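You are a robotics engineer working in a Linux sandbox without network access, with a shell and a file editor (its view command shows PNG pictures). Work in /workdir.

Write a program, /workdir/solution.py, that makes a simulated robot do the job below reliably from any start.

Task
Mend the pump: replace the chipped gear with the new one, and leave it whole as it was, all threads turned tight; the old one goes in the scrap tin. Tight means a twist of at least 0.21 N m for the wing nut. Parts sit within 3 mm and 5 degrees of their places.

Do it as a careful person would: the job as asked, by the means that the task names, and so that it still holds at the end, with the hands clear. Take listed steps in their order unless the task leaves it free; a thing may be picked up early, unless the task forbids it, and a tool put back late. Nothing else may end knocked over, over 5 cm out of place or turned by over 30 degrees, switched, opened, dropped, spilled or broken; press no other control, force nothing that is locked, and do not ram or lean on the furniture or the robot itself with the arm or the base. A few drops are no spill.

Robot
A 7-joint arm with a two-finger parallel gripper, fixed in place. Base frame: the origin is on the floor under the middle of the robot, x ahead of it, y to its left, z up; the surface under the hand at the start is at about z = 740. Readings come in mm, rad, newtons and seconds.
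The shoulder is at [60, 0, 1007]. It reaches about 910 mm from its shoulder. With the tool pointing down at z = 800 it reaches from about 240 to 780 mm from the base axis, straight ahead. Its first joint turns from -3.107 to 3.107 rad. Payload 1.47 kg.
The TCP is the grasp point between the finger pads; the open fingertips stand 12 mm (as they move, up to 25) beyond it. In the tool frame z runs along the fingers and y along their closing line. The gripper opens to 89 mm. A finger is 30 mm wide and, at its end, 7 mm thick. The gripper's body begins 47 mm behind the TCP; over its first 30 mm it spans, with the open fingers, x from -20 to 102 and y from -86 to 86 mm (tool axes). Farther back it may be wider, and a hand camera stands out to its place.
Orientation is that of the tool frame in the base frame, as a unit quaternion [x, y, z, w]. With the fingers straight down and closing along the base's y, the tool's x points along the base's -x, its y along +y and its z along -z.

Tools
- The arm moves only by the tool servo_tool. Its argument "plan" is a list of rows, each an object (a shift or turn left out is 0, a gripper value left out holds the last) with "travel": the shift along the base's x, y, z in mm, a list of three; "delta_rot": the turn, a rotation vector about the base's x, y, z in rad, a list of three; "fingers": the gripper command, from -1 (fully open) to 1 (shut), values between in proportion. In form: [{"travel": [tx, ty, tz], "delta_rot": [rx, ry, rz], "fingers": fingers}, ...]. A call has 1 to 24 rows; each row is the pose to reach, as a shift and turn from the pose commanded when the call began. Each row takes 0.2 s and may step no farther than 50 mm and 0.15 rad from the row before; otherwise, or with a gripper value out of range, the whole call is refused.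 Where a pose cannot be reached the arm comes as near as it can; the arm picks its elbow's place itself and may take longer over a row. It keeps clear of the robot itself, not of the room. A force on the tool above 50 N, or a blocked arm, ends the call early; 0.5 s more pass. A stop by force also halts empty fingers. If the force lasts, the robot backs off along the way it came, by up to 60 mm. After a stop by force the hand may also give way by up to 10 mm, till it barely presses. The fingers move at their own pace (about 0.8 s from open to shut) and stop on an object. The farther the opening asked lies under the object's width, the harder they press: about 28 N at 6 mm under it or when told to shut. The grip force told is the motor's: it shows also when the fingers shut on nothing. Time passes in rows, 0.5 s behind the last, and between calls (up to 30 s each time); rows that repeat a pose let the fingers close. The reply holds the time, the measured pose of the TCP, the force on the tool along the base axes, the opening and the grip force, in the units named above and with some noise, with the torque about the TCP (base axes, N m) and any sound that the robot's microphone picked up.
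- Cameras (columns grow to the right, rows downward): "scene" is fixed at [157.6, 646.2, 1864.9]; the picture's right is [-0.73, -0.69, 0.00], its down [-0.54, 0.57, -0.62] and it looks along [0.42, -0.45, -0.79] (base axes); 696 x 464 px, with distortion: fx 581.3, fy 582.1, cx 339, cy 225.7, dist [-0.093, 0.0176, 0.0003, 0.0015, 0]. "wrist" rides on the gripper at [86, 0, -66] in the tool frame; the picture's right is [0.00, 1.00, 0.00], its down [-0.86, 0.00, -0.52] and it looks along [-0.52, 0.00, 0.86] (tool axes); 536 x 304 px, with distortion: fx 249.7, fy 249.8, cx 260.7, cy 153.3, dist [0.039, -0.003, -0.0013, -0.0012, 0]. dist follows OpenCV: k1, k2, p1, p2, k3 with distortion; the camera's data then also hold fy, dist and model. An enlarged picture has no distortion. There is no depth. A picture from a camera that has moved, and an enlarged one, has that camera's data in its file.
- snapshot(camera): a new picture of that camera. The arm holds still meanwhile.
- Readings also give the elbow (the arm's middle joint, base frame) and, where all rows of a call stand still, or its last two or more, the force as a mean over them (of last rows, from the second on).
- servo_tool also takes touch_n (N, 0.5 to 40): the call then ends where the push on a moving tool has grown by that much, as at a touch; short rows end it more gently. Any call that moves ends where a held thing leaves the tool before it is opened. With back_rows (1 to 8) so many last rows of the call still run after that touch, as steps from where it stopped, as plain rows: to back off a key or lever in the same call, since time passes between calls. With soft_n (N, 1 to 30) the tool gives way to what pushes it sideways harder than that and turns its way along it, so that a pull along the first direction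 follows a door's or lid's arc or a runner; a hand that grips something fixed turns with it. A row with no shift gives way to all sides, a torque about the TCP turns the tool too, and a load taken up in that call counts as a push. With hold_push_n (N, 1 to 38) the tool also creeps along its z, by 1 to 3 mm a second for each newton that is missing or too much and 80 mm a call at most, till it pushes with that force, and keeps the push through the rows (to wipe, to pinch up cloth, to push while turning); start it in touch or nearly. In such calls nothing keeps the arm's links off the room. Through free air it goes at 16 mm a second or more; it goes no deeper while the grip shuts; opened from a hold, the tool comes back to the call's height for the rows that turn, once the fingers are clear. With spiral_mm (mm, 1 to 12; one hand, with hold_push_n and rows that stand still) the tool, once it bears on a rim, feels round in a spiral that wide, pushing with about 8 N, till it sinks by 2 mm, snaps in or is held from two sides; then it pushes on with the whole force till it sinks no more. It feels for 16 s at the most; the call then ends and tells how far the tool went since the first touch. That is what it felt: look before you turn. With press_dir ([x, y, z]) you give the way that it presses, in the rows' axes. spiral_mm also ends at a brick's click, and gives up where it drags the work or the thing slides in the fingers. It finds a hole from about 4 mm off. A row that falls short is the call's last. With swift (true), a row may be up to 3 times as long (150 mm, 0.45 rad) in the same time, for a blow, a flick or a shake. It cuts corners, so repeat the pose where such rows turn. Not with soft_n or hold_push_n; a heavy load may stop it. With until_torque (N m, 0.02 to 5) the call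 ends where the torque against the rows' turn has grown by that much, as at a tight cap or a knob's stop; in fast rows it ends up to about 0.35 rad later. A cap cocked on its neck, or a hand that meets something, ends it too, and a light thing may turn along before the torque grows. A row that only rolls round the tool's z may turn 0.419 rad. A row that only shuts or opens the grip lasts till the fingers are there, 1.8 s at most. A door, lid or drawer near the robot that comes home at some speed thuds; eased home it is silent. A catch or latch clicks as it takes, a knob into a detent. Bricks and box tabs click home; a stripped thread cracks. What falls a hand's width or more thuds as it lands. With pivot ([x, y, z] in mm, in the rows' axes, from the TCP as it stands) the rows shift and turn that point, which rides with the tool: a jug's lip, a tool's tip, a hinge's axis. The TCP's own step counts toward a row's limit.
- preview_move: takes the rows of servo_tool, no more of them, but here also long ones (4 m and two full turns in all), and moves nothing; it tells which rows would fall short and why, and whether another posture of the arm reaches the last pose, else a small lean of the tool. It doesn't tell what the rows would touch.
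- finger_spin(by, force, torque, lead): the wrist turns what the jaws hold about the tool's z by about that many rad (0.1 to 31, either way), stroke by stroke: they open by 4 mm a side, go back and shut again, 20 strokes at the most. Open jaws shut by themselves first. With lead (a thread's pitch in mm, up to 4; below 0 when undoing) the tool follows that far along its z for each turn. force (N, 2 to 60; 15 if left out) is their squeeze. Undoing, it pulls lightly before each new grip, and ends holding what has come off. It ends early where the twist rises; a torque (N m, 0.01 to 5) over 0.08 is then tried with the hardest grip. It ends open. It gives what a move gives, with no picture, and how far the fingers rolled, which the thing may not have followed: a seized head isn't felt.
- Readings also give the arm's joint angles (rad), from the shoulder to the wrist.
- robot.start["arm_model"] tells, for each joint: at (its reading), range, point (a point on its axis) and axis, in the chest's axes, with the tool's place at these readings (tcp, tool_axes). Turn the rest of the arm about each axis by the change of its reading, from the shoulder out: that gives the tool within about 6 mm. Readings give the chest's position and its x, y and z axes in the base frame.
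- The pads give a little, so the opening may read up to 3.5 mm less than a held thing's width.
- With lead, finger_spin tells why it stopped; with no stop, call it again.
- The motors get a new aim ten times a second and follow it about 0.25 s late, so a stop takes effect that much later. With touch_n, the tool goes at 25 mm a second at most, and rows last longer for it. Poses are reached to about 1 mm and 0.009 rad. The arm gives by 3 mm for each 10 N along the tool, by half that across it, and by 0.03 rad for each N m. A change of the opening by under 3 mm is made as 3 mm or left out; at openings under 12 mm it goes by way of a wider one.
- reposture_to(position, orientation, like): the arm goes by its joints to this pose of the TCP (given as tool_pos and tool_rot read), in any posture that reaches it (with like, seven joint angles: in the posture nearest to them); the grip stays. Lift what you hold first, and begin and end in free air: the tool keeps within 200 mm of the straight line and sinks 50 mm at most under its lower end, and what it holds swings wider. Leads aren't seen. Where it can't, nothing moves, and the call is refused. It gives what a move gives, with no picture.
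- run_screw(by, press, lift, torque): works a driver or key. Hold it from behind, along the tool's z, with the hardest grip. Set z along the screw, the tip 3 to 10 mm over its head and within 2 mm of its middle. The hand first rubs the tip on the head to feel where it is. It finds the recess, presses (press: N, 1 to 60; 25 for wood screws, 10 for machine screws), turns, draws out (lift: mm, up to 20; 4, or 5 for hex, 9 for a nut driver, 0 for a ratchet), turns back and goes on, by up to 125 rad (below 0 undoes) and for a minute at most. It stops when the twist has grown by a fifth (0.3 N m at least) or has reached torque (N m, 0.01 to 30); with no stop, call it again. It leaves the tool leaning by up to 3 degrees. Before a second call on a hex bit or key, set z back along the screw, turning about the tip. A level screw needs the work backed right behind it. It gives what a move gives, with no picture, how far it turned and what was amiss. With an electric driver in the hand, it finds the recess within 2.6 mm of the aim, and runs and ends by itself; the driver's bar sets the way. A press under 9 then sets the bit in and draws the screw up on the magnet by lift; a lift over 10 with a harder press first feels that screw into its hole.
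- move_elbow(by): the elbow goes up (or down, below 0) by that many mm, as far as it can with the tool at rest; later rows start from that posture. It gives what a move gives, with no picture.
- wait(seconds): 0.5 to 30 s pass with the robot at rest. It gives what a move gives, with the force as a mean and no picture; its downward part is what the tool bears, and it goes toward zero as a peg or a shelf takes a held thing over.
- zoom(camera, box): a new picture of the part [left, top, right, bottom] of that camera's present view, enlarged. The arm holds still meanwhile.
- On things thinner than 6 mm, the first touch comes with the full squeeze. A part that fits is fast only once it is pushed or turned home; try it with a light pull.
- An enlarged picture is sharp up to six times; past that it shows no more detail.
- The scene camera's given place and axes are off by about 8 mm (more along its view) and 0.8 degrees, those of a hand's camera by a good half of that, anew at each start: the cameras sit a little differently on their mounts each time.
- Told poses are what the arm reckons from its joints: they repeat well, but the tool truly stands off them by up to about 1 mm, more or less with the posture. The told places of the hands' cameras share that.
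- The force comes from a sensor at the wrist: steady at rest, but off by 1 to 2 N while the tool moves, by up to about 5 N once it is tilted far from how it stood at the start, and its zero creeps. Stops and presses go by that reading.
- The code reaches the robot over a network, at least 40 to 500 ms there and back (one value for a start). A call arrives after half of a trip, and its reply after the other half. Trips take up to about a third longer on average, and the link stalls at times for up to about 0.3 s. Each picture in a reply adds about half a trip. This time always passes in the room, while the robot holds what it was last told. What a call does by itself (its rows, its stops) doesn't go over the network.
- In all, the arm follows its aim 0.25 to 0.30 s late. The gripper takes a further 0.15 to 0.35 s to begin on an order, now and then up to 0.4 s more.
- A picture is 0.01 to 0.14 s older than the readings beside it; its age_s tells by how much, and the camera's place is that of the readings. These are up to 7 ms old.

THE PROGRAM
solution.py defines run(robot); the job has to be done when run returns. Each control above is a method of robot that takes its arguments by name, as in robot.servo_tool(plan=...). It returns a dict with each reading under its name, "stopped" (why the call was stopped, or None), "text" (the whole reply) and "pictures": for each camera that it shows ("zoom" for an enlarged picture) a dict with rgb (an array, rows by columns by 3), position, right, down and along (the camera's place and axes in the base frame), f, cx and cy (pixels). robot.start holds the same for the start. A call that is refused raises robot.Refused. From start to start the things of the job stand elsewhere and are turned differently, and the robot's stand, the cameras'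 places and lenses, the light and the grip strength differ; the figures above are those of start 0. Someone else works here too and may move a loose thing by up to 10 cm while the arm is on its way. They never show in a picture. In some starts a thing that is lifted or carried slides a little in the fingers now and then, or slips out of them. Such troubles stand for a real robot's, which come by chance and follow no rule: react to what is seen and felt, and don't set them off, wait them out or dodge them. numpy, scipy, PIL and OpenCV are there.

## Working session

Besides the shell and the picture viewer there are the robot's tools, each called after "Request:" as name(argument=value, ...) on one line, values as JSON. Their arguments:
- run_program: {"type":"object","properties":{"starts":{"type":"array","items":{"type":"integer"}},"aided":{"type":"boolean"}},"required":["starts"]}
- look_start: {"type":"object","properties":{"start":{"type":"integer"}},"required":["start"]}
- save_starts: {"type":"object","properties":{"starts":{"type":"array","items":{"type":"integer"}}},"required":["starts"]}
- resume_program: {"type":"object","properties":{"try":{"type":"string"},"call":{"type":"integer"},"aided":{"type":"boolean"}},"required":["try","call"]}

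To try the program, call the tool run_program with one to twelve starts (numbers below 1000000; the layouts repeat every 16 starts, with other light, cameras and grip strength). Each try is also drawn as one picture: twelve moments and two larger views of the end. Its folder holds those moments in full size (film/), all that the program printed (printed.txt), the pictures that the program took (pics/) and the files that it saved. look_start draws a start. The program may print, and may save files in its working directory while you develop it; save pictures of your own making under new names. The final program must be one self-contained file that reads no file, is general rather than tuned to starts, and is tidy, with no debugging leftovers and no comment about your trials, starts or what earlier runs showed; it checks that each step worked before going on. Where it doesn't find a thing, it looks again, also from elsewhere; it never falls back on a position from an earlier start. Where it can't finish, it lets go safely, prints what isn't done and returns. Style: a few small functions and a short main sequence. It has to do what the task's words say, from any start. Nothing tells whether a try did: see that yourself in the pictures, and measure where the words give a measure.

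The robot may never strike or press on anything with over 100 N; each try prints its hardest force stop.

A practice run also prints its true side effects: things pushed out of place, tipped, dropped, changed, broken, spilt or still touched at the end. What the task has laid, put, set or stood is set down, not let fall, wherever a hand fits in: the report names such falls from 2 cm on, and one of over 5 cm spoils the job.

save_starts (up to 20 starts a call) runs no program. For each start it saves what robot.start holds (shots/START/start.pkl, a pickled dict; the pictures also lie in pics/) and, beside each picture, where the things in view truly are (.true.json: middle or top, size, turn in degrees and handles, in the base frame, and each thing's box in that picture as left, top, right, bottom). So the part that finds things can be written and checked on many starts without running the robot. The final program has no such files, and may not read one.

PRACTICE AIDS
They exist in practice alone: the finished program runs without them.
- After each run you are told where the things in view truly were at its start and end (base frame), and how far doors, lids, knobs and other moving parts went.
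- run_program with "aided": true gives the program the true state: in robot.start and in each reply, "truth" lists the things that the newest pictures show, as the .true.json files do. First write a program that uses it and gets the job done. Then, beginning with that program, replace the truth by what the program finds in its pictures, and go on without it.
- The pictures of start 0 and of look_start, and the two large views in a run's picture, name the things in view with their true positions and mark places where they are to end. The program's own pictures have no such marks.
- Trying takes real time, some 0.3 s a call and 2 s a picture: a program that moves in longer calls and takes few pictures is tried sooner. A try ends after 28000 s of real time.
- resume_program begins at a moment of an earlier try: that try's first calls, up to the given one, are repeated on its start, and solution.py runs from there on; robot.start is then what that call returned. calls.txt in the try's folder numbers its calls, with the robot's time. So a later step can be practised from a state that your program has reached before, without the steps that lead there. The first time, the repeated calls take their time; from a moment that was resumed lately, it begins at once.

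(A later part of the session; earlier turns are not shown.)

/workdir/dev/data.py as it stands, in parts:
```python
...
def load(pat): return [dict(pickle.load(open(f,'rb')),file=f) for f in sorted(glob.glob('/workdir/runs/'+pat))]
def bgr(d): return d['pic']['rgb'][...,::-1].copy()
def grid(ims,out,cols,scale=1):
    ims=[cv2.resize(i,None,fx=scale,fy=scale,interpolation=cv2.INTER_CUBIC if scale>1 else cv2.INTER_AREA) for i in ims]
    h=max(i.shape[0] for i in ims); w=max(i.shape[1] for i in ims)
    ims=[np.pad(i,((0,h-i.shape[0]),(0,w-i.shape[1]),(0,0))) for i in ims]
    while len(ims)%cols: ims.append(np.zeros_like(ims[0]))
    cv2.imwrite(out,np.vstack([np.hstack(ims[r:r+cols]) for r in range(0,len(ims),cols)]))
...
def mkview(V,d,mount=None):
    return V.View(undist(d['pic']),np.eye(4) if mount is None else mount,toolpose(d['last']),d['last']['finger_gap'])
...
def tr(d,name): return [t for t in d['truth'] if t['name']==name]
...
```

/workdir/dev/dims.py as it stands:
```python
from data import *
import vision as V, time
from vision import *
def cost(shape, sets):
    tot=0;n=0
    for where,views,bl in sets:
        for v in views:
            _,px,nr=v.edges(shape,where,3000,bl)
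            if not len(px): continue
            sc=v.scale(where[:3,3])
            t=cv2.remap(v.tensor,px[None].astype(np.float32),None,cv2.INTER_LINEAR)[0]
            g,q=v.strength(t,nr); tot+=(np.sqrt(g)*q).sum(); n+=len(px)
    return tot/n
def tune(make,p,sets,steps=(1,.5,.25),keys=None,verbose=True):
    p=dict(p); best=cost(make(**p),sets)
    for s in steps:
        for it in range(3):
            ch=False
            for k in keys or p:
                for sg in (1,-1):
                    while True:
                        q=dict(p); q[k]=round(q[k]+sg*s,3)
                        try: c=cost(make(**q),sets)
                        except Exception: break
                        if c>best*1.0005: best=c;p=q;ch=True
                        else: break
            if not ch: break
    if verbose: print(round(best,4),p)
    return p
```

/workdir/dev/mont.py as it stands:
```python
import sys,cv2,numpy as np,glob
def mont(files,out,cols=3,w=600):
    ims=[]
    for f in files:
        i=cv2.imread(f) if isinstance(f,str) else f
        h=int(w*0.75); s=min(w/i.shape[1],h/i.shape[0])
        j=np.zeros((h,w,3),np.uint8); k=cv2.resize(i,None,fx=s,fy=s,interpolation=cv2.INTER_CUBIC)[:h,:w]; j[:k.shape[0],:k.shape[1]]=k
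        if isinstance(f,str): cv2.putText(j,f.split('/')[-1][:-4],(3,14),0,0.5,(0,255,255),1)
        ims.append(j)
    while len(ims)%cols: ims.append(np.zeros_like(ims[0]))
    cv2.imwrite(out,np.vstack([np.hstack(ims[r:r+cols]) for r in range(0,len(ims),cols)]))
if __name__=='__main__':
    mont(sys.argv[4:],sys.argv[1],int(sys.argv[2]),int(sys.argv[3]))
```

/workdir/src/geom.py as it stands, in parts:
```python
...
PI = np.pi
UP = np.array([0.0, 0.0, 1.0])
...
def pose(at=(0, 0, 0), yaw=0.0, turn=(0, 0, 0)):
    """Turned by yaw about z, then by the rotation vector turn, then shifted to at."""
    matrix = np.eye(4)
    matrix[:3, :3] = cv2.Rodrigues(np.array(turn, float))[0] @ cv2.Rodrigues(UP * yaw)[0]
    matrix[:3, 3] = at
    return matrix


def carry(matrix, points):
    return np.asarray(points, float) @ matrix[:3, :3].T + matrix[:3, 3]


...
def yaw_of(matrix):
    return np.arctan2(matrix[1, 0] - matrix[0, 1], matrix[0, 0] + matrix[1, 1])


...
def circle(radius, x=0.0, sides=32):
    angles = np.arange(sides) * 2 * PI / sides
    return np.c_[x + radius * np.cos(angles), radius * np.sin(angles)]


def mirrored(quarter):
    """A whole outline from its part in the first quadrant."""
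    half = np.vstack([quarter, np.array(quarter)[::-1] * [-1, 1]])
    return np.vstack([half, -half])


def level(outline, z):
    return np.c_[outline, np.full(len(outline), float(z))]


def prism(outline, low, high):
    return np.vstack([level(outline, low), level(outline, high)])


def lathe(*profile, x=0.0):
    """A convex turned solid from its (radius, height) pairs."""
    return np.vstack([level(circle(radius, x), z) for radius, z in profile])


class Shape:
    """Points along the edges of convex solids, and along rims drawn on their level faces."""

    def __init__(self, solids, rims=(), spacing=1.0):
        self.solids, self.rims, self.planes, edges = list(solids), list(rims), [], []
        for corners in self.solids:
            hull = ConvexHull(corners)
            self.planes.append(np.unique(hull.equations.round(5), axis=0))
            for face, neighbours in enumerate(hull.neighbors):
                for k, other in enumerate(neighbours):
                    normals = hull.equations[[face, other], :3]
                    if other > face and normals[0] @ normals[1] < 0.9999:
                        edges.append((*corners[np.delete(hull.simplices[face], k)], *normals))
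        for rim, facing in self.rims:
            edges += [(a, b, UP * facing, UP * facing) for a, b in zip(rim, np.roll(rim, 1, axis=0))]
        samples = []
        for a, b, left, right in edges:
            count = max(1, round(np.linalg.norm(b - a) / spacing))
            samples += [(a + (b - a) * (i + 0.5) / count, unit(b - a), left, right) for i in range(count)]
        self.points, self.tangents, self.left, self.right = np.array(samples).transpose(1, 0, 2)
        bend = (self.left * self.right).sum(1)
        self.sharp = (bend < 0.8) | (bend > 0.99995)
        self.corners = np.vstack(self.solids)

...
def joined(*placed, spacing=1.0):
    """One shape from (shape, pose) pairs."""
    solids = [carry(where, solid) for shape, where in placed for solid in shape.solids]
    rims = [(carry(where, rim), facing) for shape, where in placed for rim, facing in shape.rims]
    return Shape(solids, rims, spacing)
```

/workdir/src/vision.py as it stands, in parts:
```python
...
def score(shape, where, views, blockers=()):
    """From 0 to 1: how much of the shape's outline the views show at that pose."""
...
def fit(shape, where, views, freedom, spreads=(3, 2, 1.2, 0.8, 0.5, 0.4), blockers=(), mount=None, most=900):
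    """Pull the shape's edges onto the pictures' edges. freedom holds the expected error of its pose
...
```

```bash
cd /workdir; grep -n 'new gear' runs/014_start34/log.txt | cut -c1-160; grep -n -B12 -A3 'MOVED near new' runs/014_start34/log.txt | cut -c1-200; echo; grep -n 'new gear' runs/014_start51/log.txt | tail -12| cut -c1-160; grep -n -A25 'MOVED near' runs/014_start59/log.txt | cut -c1-200; grep -n -B3 -A3 TROUBLE runs/014_start50/log.txt | cut -c1-500
```

```text
3:      T new gear (559.0, 151.0, 774.0) 44.0 0
57:== pick new gear
62:   REL new gear grip [  0.3   0.6 -33.3] 134 1 9.9
64:   REL new gear 0 [  0.4   0.5 -33.3] 134 1 9.9
66:   REL new gear 1 [  0.2   0.8 -33. ] 134 1 9.9
68:   REL new gear 2 [  0.3   0.3 -33.8] 134 1 9.9
70:   REL new gear 3 [ -0.5   0.5 -33. ] 134 0 9.9
71:      T new gear (415.0, 230.0, 770.0) 44.0 0
74:   REL new gear let go [  0.6   0.5 -72.8] 134 0 25.9
89:      T new gear (415.0, 230.0, 762.0) 44.0 0
113:== pick new gear
116:MOVED near new gear [415. 230. 762.] {'name': 'new gear', 'centre': [405.0, 227.0, 762.0], 'size': [42.0, 40.0, 44.0], 'yaw': 46.0, 'tilt': 28, 'foot_top_z'
131:      T new gear (338.0, 203.0, 761.0) 41.0 28
151:      T new gear (325.0, 198.0, 761.0) 41.0 27
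157:SKIP new gear {'name': 'new gear', 'centre': [323.0, 197.0, 761.0], 'size': [42.0, 40.0, 44.0], 'yaw': 41.0, 'tilt': 28, 'foot_top_z': [730.0, 793.0]}
172:      T new gear (313.0, 193.0, 761.0) 41.0 28
192:      T new gear (299.0, 188.0, 761.0) 41.0 28
198:SKIP new gear {'name': 'new gear', 'centre': [296.0, 187.0, 761.0], 'size': [42.0, 40.0, 44.0], 'yaw': 41.0, 'tilt': 28, 'foot_top_z': [730.0, 792.0]}
201:      T new gear (292.0, 186.0, 761.0) 41.0 28
104-#69   119.3; p: [415.2, 349.6, 894.6]; F: [-0.2, -0.7, -2.7]; T: [0.1, -0.03, 0.0]; gap: 56.0; gf: 27.9 yaw -90.2
105-   REL belt pulley 2 [ -0.2  -0.6 -19.6] 0 0 56.0
106-#70   120.7; p: [415.7, 349.7, 781.7]; F: [0.1, -0.5, -2.4]; T: [0.07, -0.01, -0.01]; gap: 56.0; gf: 27.1 yaw -90.2
107-   REL belt pulley 3 [  0.3  -0.7 -19.7] 0 0 56.0
108-      T belt pulley (415.0, 349.0, 762.0) -90.0 0
109-      T yellow shaft cap (415.0, 461.0, 748.0) -90.0 0
110-#72  {'touch_n': 2} 123.2; p: [414.2, 350.1, 774.1]; F: [-0.2, -0.7, -3.1]; T: [0.11, -0.03, 0.0]; gap: 56.0; gf: 27.8; stopped in row 6: touch; online yaw -90.2
111-#73   125.0; p: [414.5, 349.3, 813.9]; F: [-0.1, -1.1, -0.6]; T: [0.15, -0.02, -0.02]; gap: 71.7; gf: 0.0 yaw -90.2
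112-   REL belt pulley let go [ -0.5   0.7 -59.9] 0 0 71.7
113-== pick new gear
114-#74   128.5; p: [415.3, 230.1, 894.8]; F: [0.0, -0.9, -0.5]; T: [0.12, -0.01, 0.0]; gap: 25.6; gf: 0.0 yaw -90.2
115-#75   129.7; p: [415.1, 230.2, 835.6]; F: [0.2, -0.2, -1.0]; T: [0.04, 0.01, -0.01]; gap: 25.6; gf: 0.1 yaw -90.2
116:MOVED near new gear [415. 230. 762.] {'name': 'new gear', 'centre': [405.0, 227.0, 762.0], 'size': [42.0, 40.0, 44.0], 'yaw': 46.0, 'tilt': 28, 'foot_top_z': [731.0, 793.0]}
117-== pick yellow shaft cap
118-#76   133.5; p: [414.0, 461.5, 896.4]; F: [-0.2, -0.7, -0.7]; T: [0.1, -0.02, -0.01]; gap: 37.8; gf: 0.0 yaw -90.2
119-#77   135.1; p: [414.5, 460.9, 808.1]; F: [-0.2, -0.7, -0.5]; T: [0.1, -0.03, -0.01]; gap: 37.8; gf: 0.0 yaw -90.2

125:   REL new gear 1 [  0.1  -0.6 -33.9] 25 0 10.0
127:   REL new gear 2 [  0.2  -0.8 -33.6] 25 0 10.0
129:   REL new gear 3 [  0.7  -0.3 -33.2] 25 0 10.0
130:      T new gear (416.0, 140.0, 770.0) -65.0 0
134:   REL new gear let go [  0.2   0.6 -72.8] 25 0 26.0
149:      T new gear (416.0, 140.0, 762.0) -65.0 0
172:== pick new gear
175:MOVED near new gear [416. 140. 762.] {'name': 'new gear', 'centre': [380.0, 160.0, 761.0], 'size': [42.0, 40.0, 44.0], 'yaw': -69.0, 'tilt': 25, 'foot_top_z
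190:      T new gear (367.0, 161.0, 761.0) -65.0 28
210:      T new gear (377.0, 151.0, 761.0) -65.0 28
215:SKIP new gear {'name': 'new gear', 'centre': [380.0, 149.0, 761.0], 'size': [42.0, 40.0, 44.0], 'yaw': -65.0, 'tilt': 28, 'foot_top_z': [730.0, 792.0]}
218:      T new gear (383.0, 146.0, 761.0) -65.0 28
100:MOVED near belt pulley [416. 320. 754.] {'name': 'belt pulley', 'centre': [425.0, 372.0, 754.0], 'size': [56.0, 56.0, 28.0], 'yaw': -91.0, 'tilt': 0, 'foot_top_z': [740.0, 768.0]}
101-== pick new gear
102-#66   94.5; p: [415.6, 229.5, 894.9]; F: [0.4, 0.4, 0.7]; T: [-0.07, 0.04, 0.0]; gap: 26.5; gf: 0.1 yaw -90.2
103-#67   95.5; p: [415.3, 230.1, 835.9]; F: [0.3, 0.5, 0.9]; T: [-0.07, 0.02, -0.01]; gap: 26.5; gf: 0.0 yaw -90.2
104-#68   96.8; p: [415.2, 230.1, 795.1]; F: [0.0, -0.1, 0.3]; T: [0.03, 0.0, 0.0]; gap: 26.5; gf: 0.0 yaw -90.2
105-#69   98.2; p: [415.2, 230.1, 795.1]; F: [0.2, -0.1, 0.4]; mean force: [0.13, -0.06, 0.3]; T: [0.02, 0.0, 0.0]; gap: 10.0; gf: 27.8 yaw -90.2
106-   REL new gear grip [ -0.2  -0.1 -33.1] -22 1 10.0
107-#70   99.6; p: [415.0, 229.7, 815.8]; F: [0.0, 0.7, -1.2]; T: [-0.11, 0.01, 0.0]; gap: 10.0; gf: 27.9 yaw -90.2
108-   REL new gear 0 [  0.   -0.7 -33.8] -22 1 10.0
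109-#71   100.7; p: [414.5, 229.9, 894.8]; F: [-0.1, 0.6, -1.1]; T: [-0.06, -0.01, 0.0]; gap: 10.0; gf: 27.8 yaw -90.0
110-   REL new gear 1 [  0.5   0.1 -33.8] -22 1 10.0
111-#72   101.5; p: [415.1, 240.3, 895.3]; F: [0.0, 0.5, -1.0]; T: [-0.06, -0.01, 0.0]; gap: 10.0; gf: 28.0 yaw -90.2
112-   REL new gear 2 [ -0.1  -0.3 -33.3] -22 1 10.0
113-#73   102.6; p: [415.5, 239.8, 803.8]; F: [0.5, 0.2, -1.2]; T: [-0.03, 0.07, 0.01]; gap: 10.0; gf: 27.6 yaw -90.2
114-   REL new gear 3 [  0.5   0.2 -33.8] -22 1 10.0
115-      T new gear (415.0, 240.0, 770.0) -112.0 1
116-      T belt pulley (428.0, 386.0, 754.0) -91.0 0
117-      T yellow shaft cap (415.0, 460.0, 748.0) -90.0 0
118-#75  {'touch_n': 2} 104.4; p: [415.3, 240.2, 795.3]; F: [-0.1, 0.1, 0.3]; T: [-0.01, 0.01, 0.01]; gap: 10.0; gf: 28.1; stopped in row 6: touch; online yaw -90.2
119-#76   106.3; p: [414.8, 240.3, 835.4]; F: [0.0, 0.2, 0.2]; T: [-0.03, 0.0, 0.0]; gap: 25.9; gf: 0.0 yaw -90.2
120-   REL new gear let go [  0.2  -0.3 -73.4] -22 0 25.9
121-== pick yellow shaft cap
122-#77   109.8; p: [415.5, 459.8, 895.5]; F: [0.2, 0.3, 0.5]; T: [-0.04, 0.03, 0.0]; gap: 38.1; gf: 0.0 yaw -90.2
123-#78   111.0; p: [416.2, 459.4, 808.7]; F: [0.2, 0.5, 0.6]; T: [-0.06, 0.0, 0.01]; gap: 38.1; gf: 0.0 yaw -90.2
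124-#79   112.3; p: [415.3, 459.9, 767.8]; F: [0.1, 0.2, 0.1]; T: [-0.02, 0.02, 0.0]; gap: 38.1; gf: 0.0 yaw -90.2
125-#80   113.5; p: [415.2, 459.9, 767.9]; F: [0.1, 0.3, 0.3]; mean force: [0.04, 0.3, 0.19]; T: [-0.03, 0.02, 0.01]; gap: 21.6; gf: 28.7 yaw -90.2
200-   REL yellow shaft cap 1 [  0.3   0.  -19.4] 0 0 21.7
201-#125   175.4; p: [414.9, 449.3, 894.6]; F: [-0.6, -0.1, -0.1]; T: [0.01, -0.1, 0.0]; gap: 21.7; gf: 28.0; out of reach, approached as far as the arm can: row 2 (row 2: joint 1 at its end (1 is at the shoulder); short by 11.0 mm and 0.0 rad) yaw -89.8
202-   REL yellow shaft cap 2 [  1.1  -0.3 -19.6] 0 1 21.7
203:TROUBLE yellow shaft cap out of reach
204-#126   177.8; p: [416.9, 448.1, 916.4]; F: [-0.5, -0.4, 0.2]; T: [0.06, -0.08, 0.0]; gap: 88.5; gf: 0.1; out of reach, approached as far as the arm can: row 2 (row 2: joint 1 at its end (1 is at the shoulder); short by 9.0 mm and 0.0 rad); heard: thud yaw -90.5
205-#127 wait {'seconds': 2} 180.4; p: [416.7, 448.4, 916.7]; F: [-0.2, -0.1, -0.1]; mean force: [-0.16, -0.07, -0.19]; T: [0.02, -0.03, 0.0]; gap: 88.5; gf: 0.1 yaw -90.4
206-      T new gear (415.0, 230.0, 762.0) 44.0 0
```

```bash
cd /workdir/dev; python - <<'E'
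from data import *
for st in (50,53,57):
    for d in load('014_start%d/d*.pkl'%st):
        l=d['last']; print(st,d['file'][-14:],l['tool_pos'],l['joint angles'],l['elbow'])
E
```

```text
50 0/d01_over.pkl [429.8, 130.1, 1080.2] [0.833, -0.325, -0.412, 2.014, -0.131, 1.428, -2.683] [43.0, -48.9, 1299.9]
50 50/d02_cal.pkl [569.5, 312.3, 900.2] [0.838, 0.511, -0.358, 1.578, 0.19, 1.086, -2.894] [197.9, 126.1, 1237.8]
50 50/d03_cal.pkl [548.7, 283.7, 899.8] [1.054, 0.449, -0.62, 1.737, 0.293, 1.051, -1.426] [167.9, 129.1, 1253.0]
50 50/d04_cal.pkl [588.5, 316.0, 899.3] [1.131, 0.719, -0.834, 1.452, 0.546, 1.215, 0.044] [189.0, 182.0, 1204.0]
50 50/d05_cal.pkl [552.8, 263.8, 900.4] [1.44, 0.733, -1.218, 1.735, 0.738, 1.211, 1.405] [135.8, 201.1, 1213.0]
50 0/d06_held.pkl [415.7, 409.6, 776.0] [1.335, 0.579, -0.518, 1.925, 0.414, 0.744, -0.991] [131.9, 187.1, 1226.9]
50 0/d07_held.pkl [415.3, 319.4, 781.8] [1.299, 0.391, -0.565, 2.201, 0.353, 0.637, -1.089] [127.9, 139.0, 1260.9]
50 0/d08_wide.pkl [485.4, 79.5, 999.9] [1.299, -0.291, -1.012, 2.094, -0.258, 1.213, -2.445] [87.0, -67.0, 1296.0]
50 0/d09_held.pkl [414.9, 230.0, 803.2] [1.628, 0.274, -1.038, 2.398, 0.405, 0.644, -1.293] [99.0, 107.0, 1282.1]
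50 0/d10_held.pkl [415.9, 459.8, 775.6] [1.552, 0.796, -0.768, 1.724, 0.679, 0.906, -1.07] [101.1, 234.8, 1185.0]
50 0/d11_held.pkl [415.5, 349.0, 781.9] [1.581, 0.56, -0.838, 2.094, 0.62, 0.752, -1.223] [97.0, 185.9, 1237.0]
50 0/d12_held.pkl [415.2, 239.5, 803.6] [1.66, 0.307, -1.052, 2.375, 0.445, 0.66, -1.304] [95.0, 117.0, 1279.0]
50 0/d13_held.pkl [415.2, 410.1, 775.8] [1.583, 0.702, -0.808, 1.902, 0.677, 0.836, -1.152] [95.0, 217.1, 1208.0]
50 0/d14_held.pkl [414.9, 319.3, 781.4] [1.6, 0.513, -0.88, 2.182, 0.618, 0.712, -1.271] [95.0, 174.0, 1246.0]
50 0/d15_held.pkl [414.8, 230.5, 803.2] [2.573, -0.326, -2.014, 2.391, -0.487, 0.667, -0.642] [183.0, -22.0, 1276.8]
50 16_dropped.pkl [416.7, 448.4, 916.7] [3.054, -1.061, -1.62, 1.621, -1.065, 1.491, -0.059] [321.0, 30.1, 1148.0]
50 0/d17_held.pkl [414.4, 350.5, 782.1] [2.749, -1.175, -1.737, 2.023, -1.269, 1.262, -0.026] [333.1, -56.9, 1112.2]
50 0/d18_held.pkl [413.9, 240.3, 803.0] [2.339, -1.166, -1.593, 2.283, -1.267, 1.295, -0.141] [285.0, -157.1, 1120.9]
50 0/d19_wide.pkl [414.4, 320.8, 999.6] [2.653, -1.133, -1.229, 1.843, -1.049, 1.752, -1.365] [310.9, -76.9, 1147.1]
53 3/d01_over.pkl [430.3, 129.8, 1080.2] [1.093, -0.374, -0.616, 2.011, -0.215, 1.443, -2.604] [56.0, -74.0, 1295.0]
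53 53/d02_cal.pkl [574.3, 214.2, 900.2] [0.96, 0.429, -0.656, 1.773, 0.302, 1.042, -2.974] [178.1, 112.1, 1256.1]
53 53/d03_cal.pkl [550.0, 188.8, 900.2] [1.262, 0.424, -1.004, 1.915, 0.422, 1.026, -1.527] [146.9, 126.1, 1261.7]
53 53/d04_cal.pkl [593.7, 215.0, 900.3] [1.255, 0.759, -1.164, 1.646, 0.73, 1.239, -0.096] [173.0, 190.8, 1204.8]
53 53/d05_cal.pkl [550.4, 168.8, 899.8] [1.494, 0.88, -1.487, 1.888, 0.918, 1.304, 1.269] [130.0, 223.9, 1189.9]
53 3/d06_held.pkl [414.9, 309.5, 775.3] [1.527, 0.478, -0.81, 2.21, 0.564, 0.67, -1.25] [105.1, 165.0, 1250.1]
53 3/d07_held.pkl [415.5, 220.3, 782.0] [1.541, 0.319, -0.955, 2.419, 0.483, 0.588, -1.368] [106.2, 119.9, 1276.0]
53 3/d08_wide.pkl [485.1, -20.3, 999.3] [1.552, -0.862, -1.194, 2.065, -0.78, 1.506, -2.251] [105.0, -211.0, 1212.9]
53 3/d09_held.pkl [415.1, 129.9, 802.6] [1.939, -0.375, -1.639, 2.541, -0.63, 0.672, -0.759] [149.0, -83.9, 1277.7]
53 3/d10_held.pkl [415.2, 361.3, 775.5] [2.955, -0.784, -2.072, 2.032, -0.908, 0.906, -0.18] [288.8, 4.0, 1196.9]
53 3/d11_held.pkl [414.9, 250.0, 781.7] [2.543, -0.618, -1.936, 2.32, -0.871, 0.785, -0.34] [240.1, -64.1, 1235.1]
53 3/d12_held.pkl [414.9, 139.6, 803.1] [1.967, -0.607, -1.628, 2.499, -0.888, 0.826, -0.552] [174.0, -136.0, 1245.8]
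53 3/d13_held.pkl [415.0, 310.5, 776.0] [2.786, -0.705, -2.028, 2.171, -0.895, 0.845, -0.239] [270.9, -27.8, 1215.1]
53 3/d14_held.pkl [414.5, 220.7, 781.3] [2.423, -0.6, -1.89, 2.375, -0.881, 0.773, -0.387] [228.2, -79.9, 1239.1]
53 3/d15_held.pkl [414.8, 130.0, 803.3] [1.927, -0.602, -1.614, 2.512, -0.885, 0.824, -0.578] [167.9, -139.1, 1246.8]
53 3/d16_held.pkl [414.9, 360.7, 775.7] [2.958, -0.777, -2.077, 2.035, -0.902, 0.901, -0.18] [288.0, 4.2, 1198.1]
53 3/d17_held.pkl [414.8, 250.3, 782.0] [2.55, -0.609, -1.943, 2.32, -0.862, 0.78, -0.346] [239.0, -61.7, 1235.9]
53 3/d18_held.pkl [414.3, 140.2, 803.5] [1.967, -0.59, -1.628, 2.503, -0.871, 0.813, -0.562] [171.9, -132.0, 1248.9]
53 3/d19_wide.pkl [414.5, 220.0, 999.9] [2.101, -0.822, -1.169, 2.094, -0.742, 1.482, -1.667] [202.9, -149.1, 1222.0]
57 7/d01_over.pkl [429.8, 129.9, 1079.8] [0.84, -0.325, -0.417, 2.016, -0.131, 1.428, -2.679] [44.0, -49.9, 1300.0]
57 57/d02_cal.pkl [577.4, 165.5, 899.5] [0.735, 0.342, -0.475, 1.841, 0.183, 1.002, -2.904] [182.0, 78.0, 1267.0]
57 57/d03_cal.pkl [550.9, 141.7, 899.7] [0.986, 0.276, -0.756, 1.984, 0.229, 0.965, -1.398] [154.0, 77.1, 1279.0]
57 57/d04_cal.pkl [596.9, 165.1, 899.3] [1.075, 0.559, -0.941, 1.738, 0.496, 1.107, 0.031] [184.1, 138.8, 1239.0]
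57 57/d05_cal.pkl [549.2, 121.5, 900.2] [1.419, 0.602, -1.354, 1.979, 0.663, 1.112, 1.407] [136.9, 166.0, 1241.9]
57 7/d06_held.pkl [414.9, 259.5, 775.8] [1.206, 0.295, -0.557, 2.351, 0.293, 0.559, -1.15] [132.3, 110.0, 1274.1]
57 7/d07_held.pkl [414.8, 169.2, 781.7] [1.154, 0.148, -0.688, 2.525, 0.195, 0.51, -1.269] [123.9, 62.8, 1290.7]
57 7/d08_wide.pkl [484.9, -70.1, 999.6] [1.267, -0.55, -1.203, 2.077, -0.52, 1.321, -2.58] [66.0, -145.0, 1266.9]
57 7/d09_held.pkl [415.3, 79.8, 803.0] [1.241, -0.058, -1.031, 2.621, -0.093, 0.553, -1.283] [106.0, -5.0, 1301.0]
57 7/d10_held.pkl [415.0, 310.2, 775.9] [1.3, 0.393, -0.578, 2.225, 0.372, 0.616, -1.119] [128.1, 140.1, 1260.8]
57 7/d11_held.pkl [415.7, 199.8, 781.9] [1.279, 0.211, -0.74, 2.468, 0.278, 0.538, -1.262] [121.9, 85.0, 1285.1]
57 7/d12_held.pkl [415.0, 89.7, 802.6] [1.412, -0.065, -1.18, 2.618, -0.113, 0.548, -1.236] [107.8, -7.0, 1301.0]
57 7/d13_held.pkl [414.4, 259.8, 774.9] [1.361, 0.335, -0.707, 2.346, 0.401, 0.574, -1.23] [121.0, 124.0, 1271.1]
57 7/d14_held.pkl [415.4, 80.4, 804.0] [1.508, -0.126, -1.314, 2.62, -0.229, 0.564, -1.183] [108.9, -27.0, 1298.9]
57 7/d15_held.pkl [415.6, 309.7, 775.3] [1.456, 0.445, -0.737, 2.215, 0.504, 0.648, -1.211] [114.1, 156.0, 1255.1]
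57 7/d16_held.pkl [414.6, 200.2, 781.8] [1.56, 0.3, -1.007, 2.454, 0.473, 0.579, -1.401] [106.2, 112.9, 1279.0]
57 7/d17_held.pkl [415.2, 89.8, 803.0] [1.721, -0.272, -1.525, 2.595, -0.483, 0.614, -0.965] [123.0, -68.0, 1289.9]
57 7/d18_wide.pkl [415.0, 170.6, 999.8] [1.747, -0.661, -1.042, 2.194, -0.576, 1.363, -1.897] [131.9, -149.1, 1255.1]
```

```bash
cd /workdir/dev; python - <<'E'
from data import *
ds=load('014_*/d01_over.pkl')
grid([bgr(d) for d in ds],'m1.png',3,1.2)
ds=[load('014_start%d/*wide.pkl'%s)[k] for s in (49,51,55,58,59,34) for k in (0,-1)]
grid([bgr(d) for d in ds],'m2.png',3,1.2)
E
```

```text
(no output)
```

View /workdir/dev/m1.png

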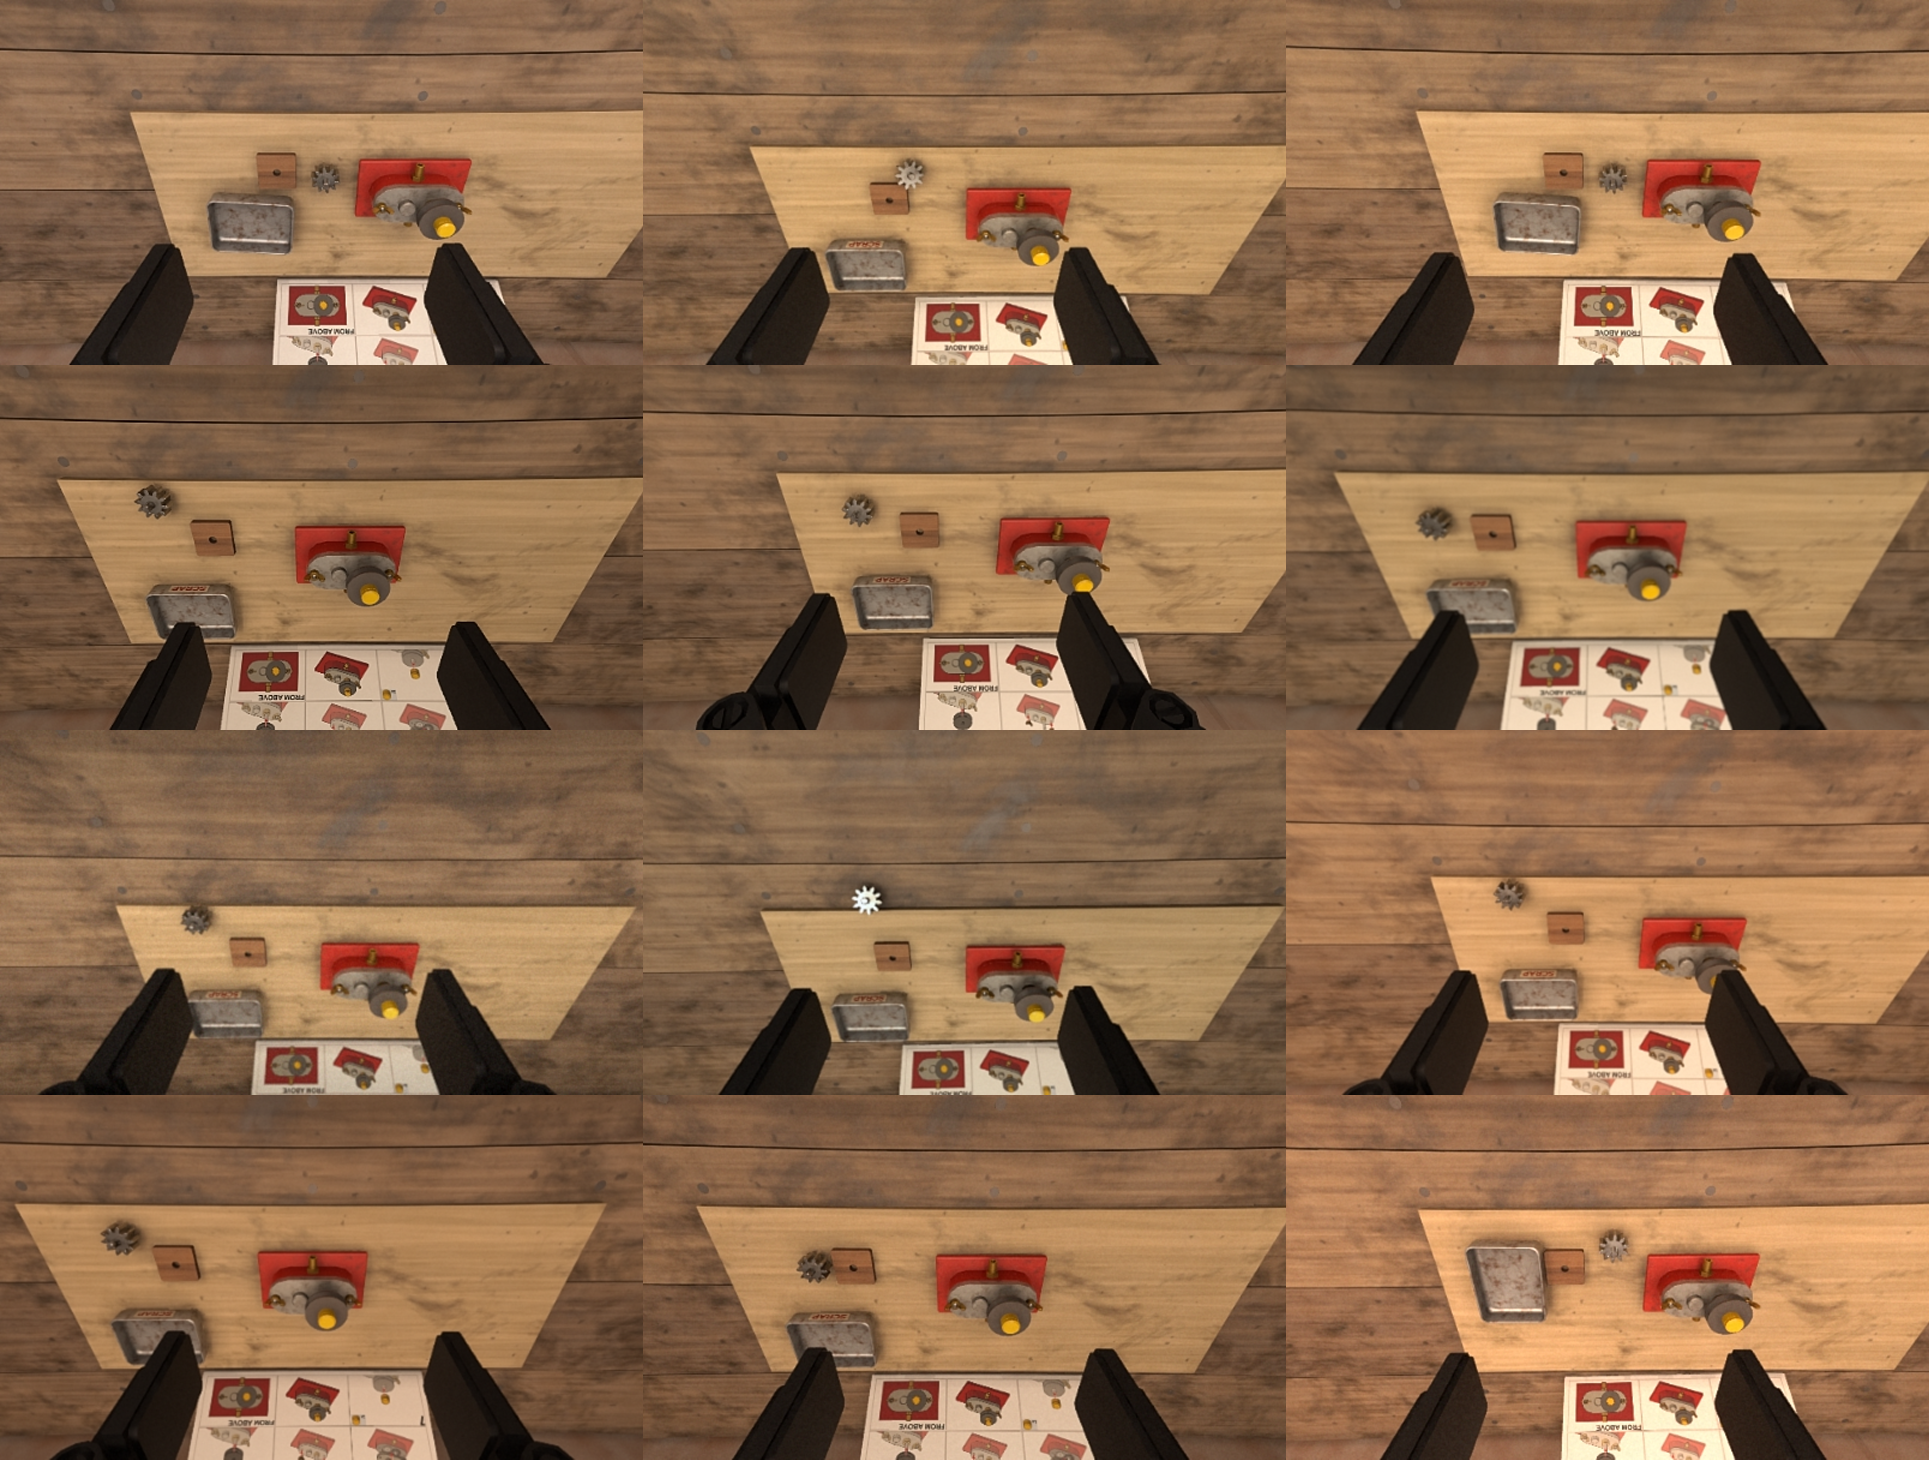

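View /workdir/dev/m2.png

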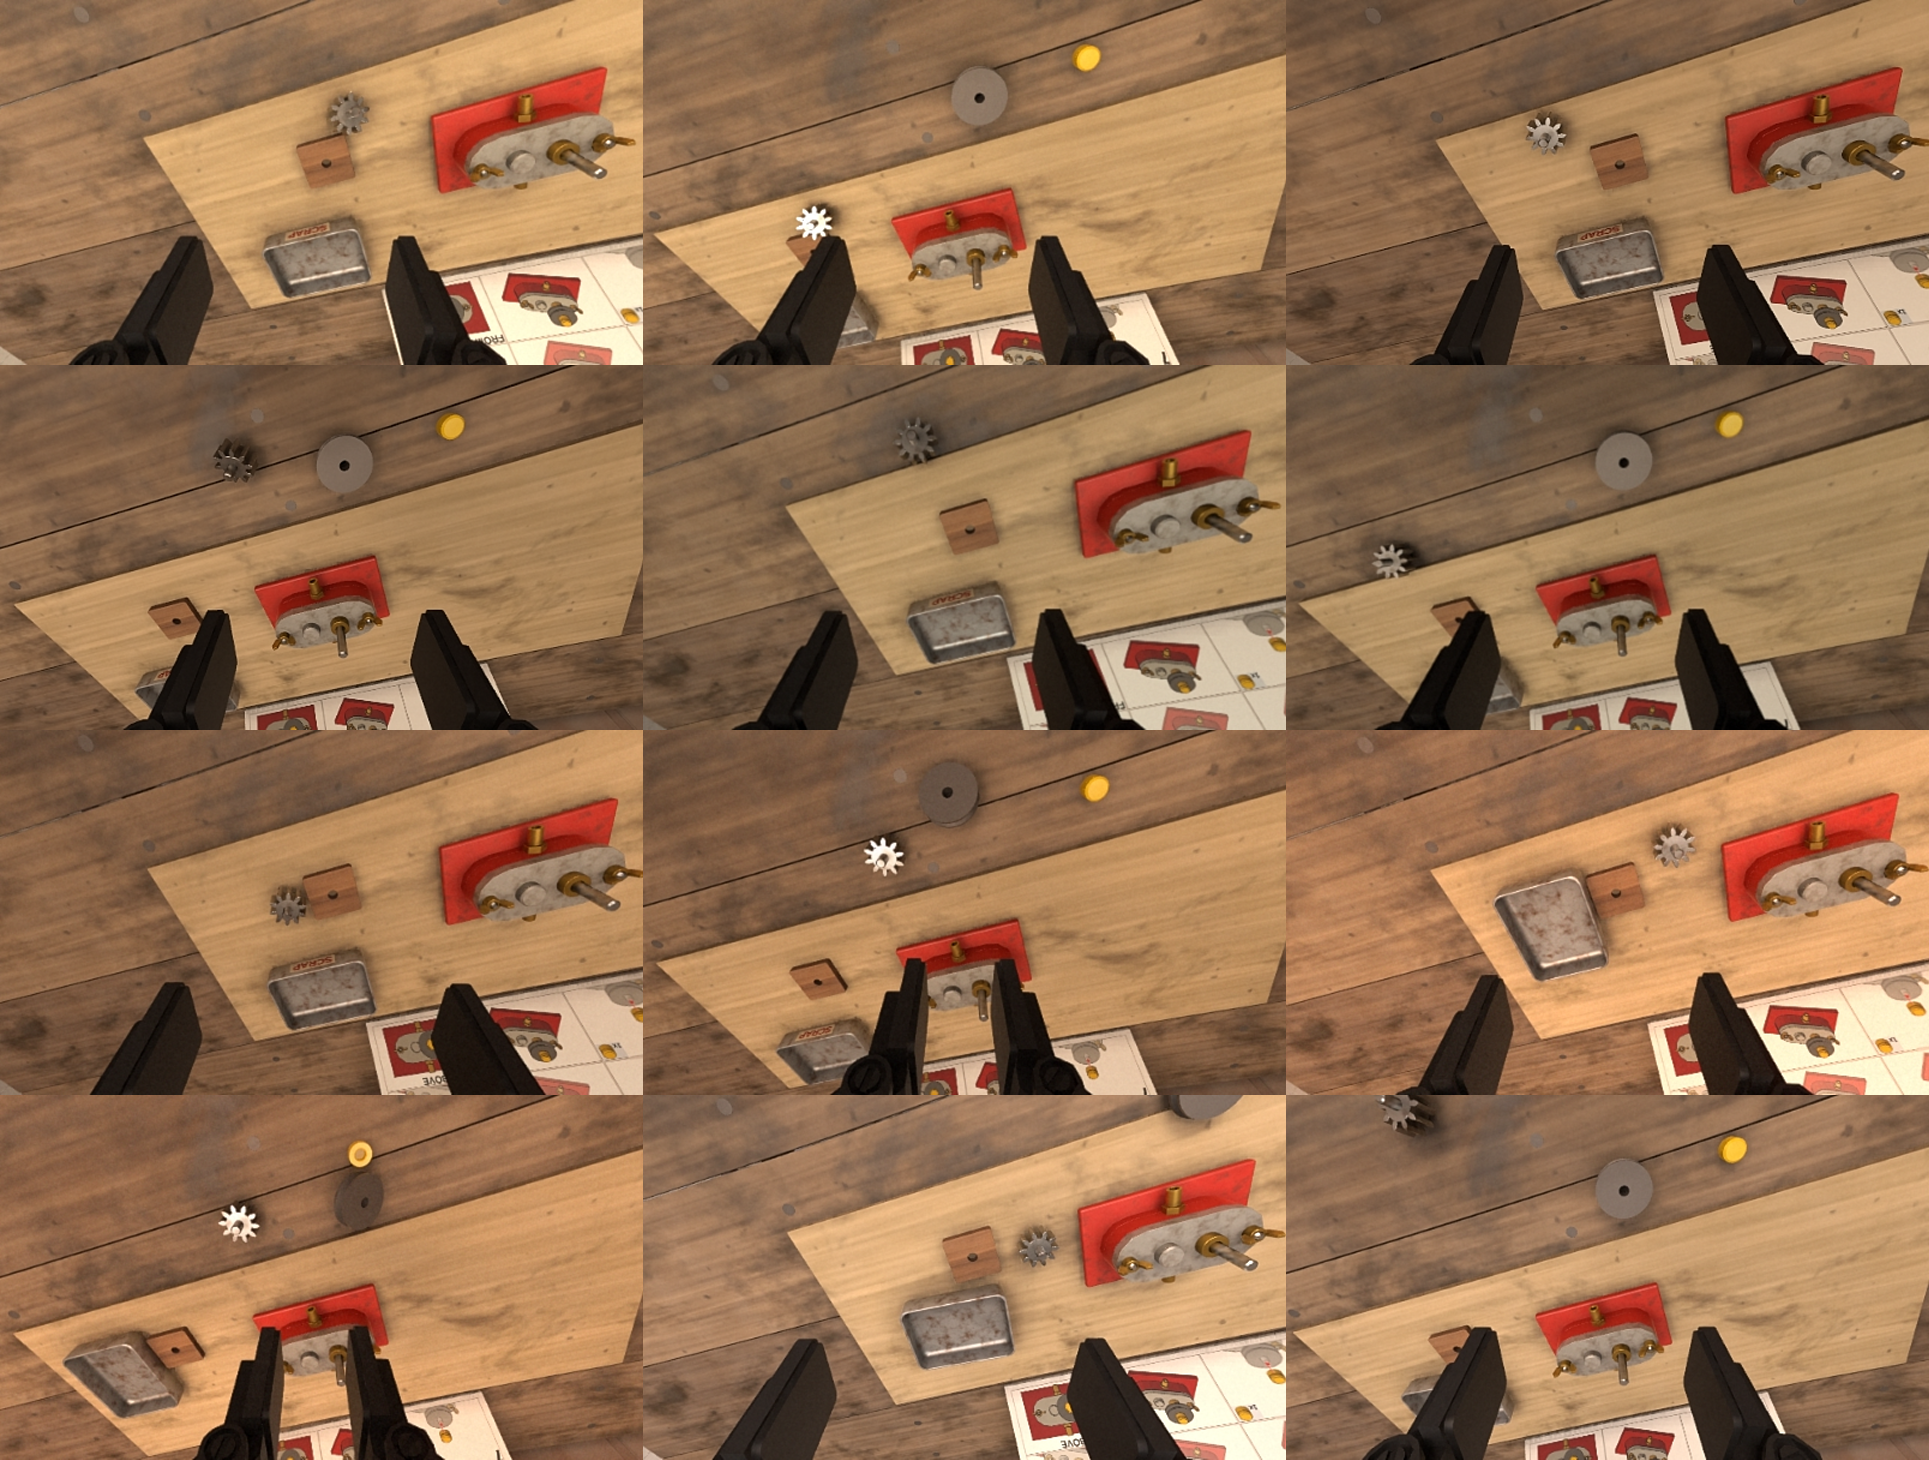

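```bash
cd /workdir; cat > src/parts.py <<'E'
from geom import *


# ---------------------------------------------------------------- the things of the job (origin at the foot)

def arc(radius, x, y, degrees):
    return np.c_[x + radius * np.cos(np.radians(degrees)), y + radius * np.sin(np.radians(degrees))]


def teeth(low):
    flank = np.array([(12.5, 1.8), (16.5, 2.3), (18.5, 1.8), (20.8, 0.5)])
    tooth = prism(np.vstack([flank, flank * [1, -1]]), low, 28)
    return [lathe((13, low), (13, 28))] + [carry(pose(yaw=k * PI / 5), tooth) for k in range(10)]


OVAL = mirrored(arc(29, 34, 0, [0, 30, 60, 90]))
WING = np.array([(x, y, z) for x, z in [(5, 9), (8.3, 17.5), (12.4, 18.1), (14.6, 13.7), (10, 5), (6, 3.5)]
                 for y in (-1.5, 1.5)])
CAP = Shape([lathe((10.8, 0), (10.8, 14.5), (9, 16))], [rim(5.3, 0, facing=-1)], 0.5)
PULLEY = Shape([lathe((11, 0), (11, 13)), lathe((28, 13), (28, 14), (20, 20)), lathe((20, 20), (28, 26), (28, 28))],
               [rim(5.3, 28), rim(5.3, 0, facing=-1)])
NUT = Shape([lathe((7, 0), (7, 9)), WING, WING * [-1, 1, 1]], [rim(3.7, 9), rim(3.7, 0, facing=-1)], 0.5)
COVER = Shape([prism(OVAL, 0, 10), lathe((11, 10), (11, 20), x=18), lathe((10.8, 10), (10.8, 18), (10, 19), x=-18)],
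              [rim(5.5, 20, 18), rim(4, 10, 52), rim(4, 10, -52)])
GEAR = Shape([*teeth(8), lathe((3.8, 0), (5, 1.2), (5, 42.8), (3.8, 44))])
DRIVE = Shape(teeth(26))
BODY = Shape([prism(mirrored([(79.7, 49.7)]), 0.5, 9.5), prism(OVAL, 10, 42), lathe((5, 42), (5, 98.5), (3.5, 100), x=18),
              lathe((3, 42), (3, 63), (2, 64), x=52), lathe((3, 42), (3, 63), (2, 64), x=-52)], spacing=1.5)
TIN = Shape([prism(mirrored(arc(12, 53, 38, [0, 22, 45, 68, 90])), 0, 30)], spacing=2)
FINGER = Shape([prism(mirrored([(15, 3.5)]) + [0, 3.5], -45, 0), prism(mirrored([(15, 7)]) + [0, 7], -60, -13)], spacing=9)


def reach(gap):
    """How far the fingertips stand beyond the TCP at that opening."""
    return np.interp(gap, [0, 8, 14, 22, 30, 40, 56, 70, 89], [24.6, 25.1, 25.5, 25.5, 25.1, 24.3, 21.9, 19, 12.3])
E
python - <<'E'
s=open('/workdir/src/geom.py').read()
s=s.replace('''class Shape:''','''def rim(radius, z, x=0.0, facing=1):
    """The edge of a bore in a face that looks up (1) or down (-1)."""
    return level(circle(radius, x), z), facing


class Shape:''')
s=s.replace('''        for rim, facing in self.rims:
            edges += [(a, b, UP * facing, UP * facing) for a, b in zip(rim, np.roll(rim, 1, axis=0))]''','''        for ring, facing in self.rims:
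            edges += [(a, b, UP * facing, UP * facing) for a, b in zip(ring, np.roll(ring, 1, axis=0))]''')
s=s.replace("[(carry(where, rim), facing) for shape, where in placed for rim, facing in shape.rims]","[(carry(where, ring), facing) for shape, where in placed for ring, facing in shape.rims]")
open('/workdir/src/geom.py','w').write(s)
E
cd dev; cat > cal14.py <<'E'
from dims import *
PUMP=joined((BODY,pose()),(COVER,pose((0,0,42))),(PULLEY,pose((18,0,62))),(CAP,pose((18,0,91))),spacing=1.5)
out={}
for st in (34,49,50,51,52,53,54,55,56,57,58,59):
    ds=load('014_start%d/*cal.pkl'%st); vs=[mkview(V,d) for d in ds]
    c=tr(ds[0],'pump cover')[0]['centre']; W=pose((c[0],c[1],752),PI/2); t=time.time()
    W2,M=fit(PUMP,W,vs,[5,5,0,0,0,.05],spreads=(6,5,4,3,2,1.5,1,.7,.5,.4),mount=np.eye(4),most=2000)
    print(st,(W2[:3,3]-W[:3,3]).round(2),np.degrees(yaw_of(W2)).round(2),M[:3,3].round(1),np.degrees(Rotation.from_matrix(M[:3,:3]).as_rotvec()).round(2),score(PUMP,W2,vs).round(3),round(time.time()-t,1))
    out[st]=(W2,M)
pickle.dump(out,open('cal14.pkl','wb'))
E
python cal14.py
```

```text
34 [0.24 0.19 0.  ] 90.08 [ 0.8  2.9 -0.7] [ 0.61  0.38 -0.06] 0.614 0.5
49 [-0.44  0.23  0.  ] 89.8 [ 6.8  2.6 -4.5] [ 0.88 -0.29  0.5 ] 0.535 0.5
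50 [-0.16  0.25  0.  ] 90.32 [0.7 1.1 3.1] [ 0.57  0.38 -0.5 ] 0.587 0.5
51 [-0.66 -0.18  0.  ] 90.24 [-5.1 -1.5 -3.8] [ 0.67  0.29 -0.1 ] 0.615 0.5
52 [-0.97 -1.33  0.  ] 89.97 [  1.7   5.8 -13. ] [-0.23  0.14  0.44] 0.628 0.5
53 [-0.38  0.18  0.  ] 90.07 [ 1.1  0.9 -0. ] [-0.35  0.43 -0.13] 0.593 0.5
54 [-0.3  -0.81  0.  ] 90.34 [ 1.8  5.1 -5.1] [ 0.8   0.52 -0.51] 0.494 0.5
55 [0.08 0.43 0.  ] 89.85 [ 5.  -3.5 -2.9] [-0.03 -0.06  0.61] 0.609 0.5
56 [-0.36  0.48  0.  ] 89.86 [ 0.8  3.1 -8.1] [0.72 0.17 0.18] 0.604 0.5
57 [-0.96  0.75  0.  ] 89.75 [-0.3  4.2 -5.8] [0.14 0.06 0.15] 0.621 0.5
58 [0.61 0.17 0.  ] 89.6 [-1.4 -1.8 -0.6] [ 0.09  0.02 -0.03] 0.58 0.5
59 [-0.69  0.22  0.  ] 89.77 [-0.4 -2.2 -2.1] [0.26 0.16 0.73] 0.584 0.5
```

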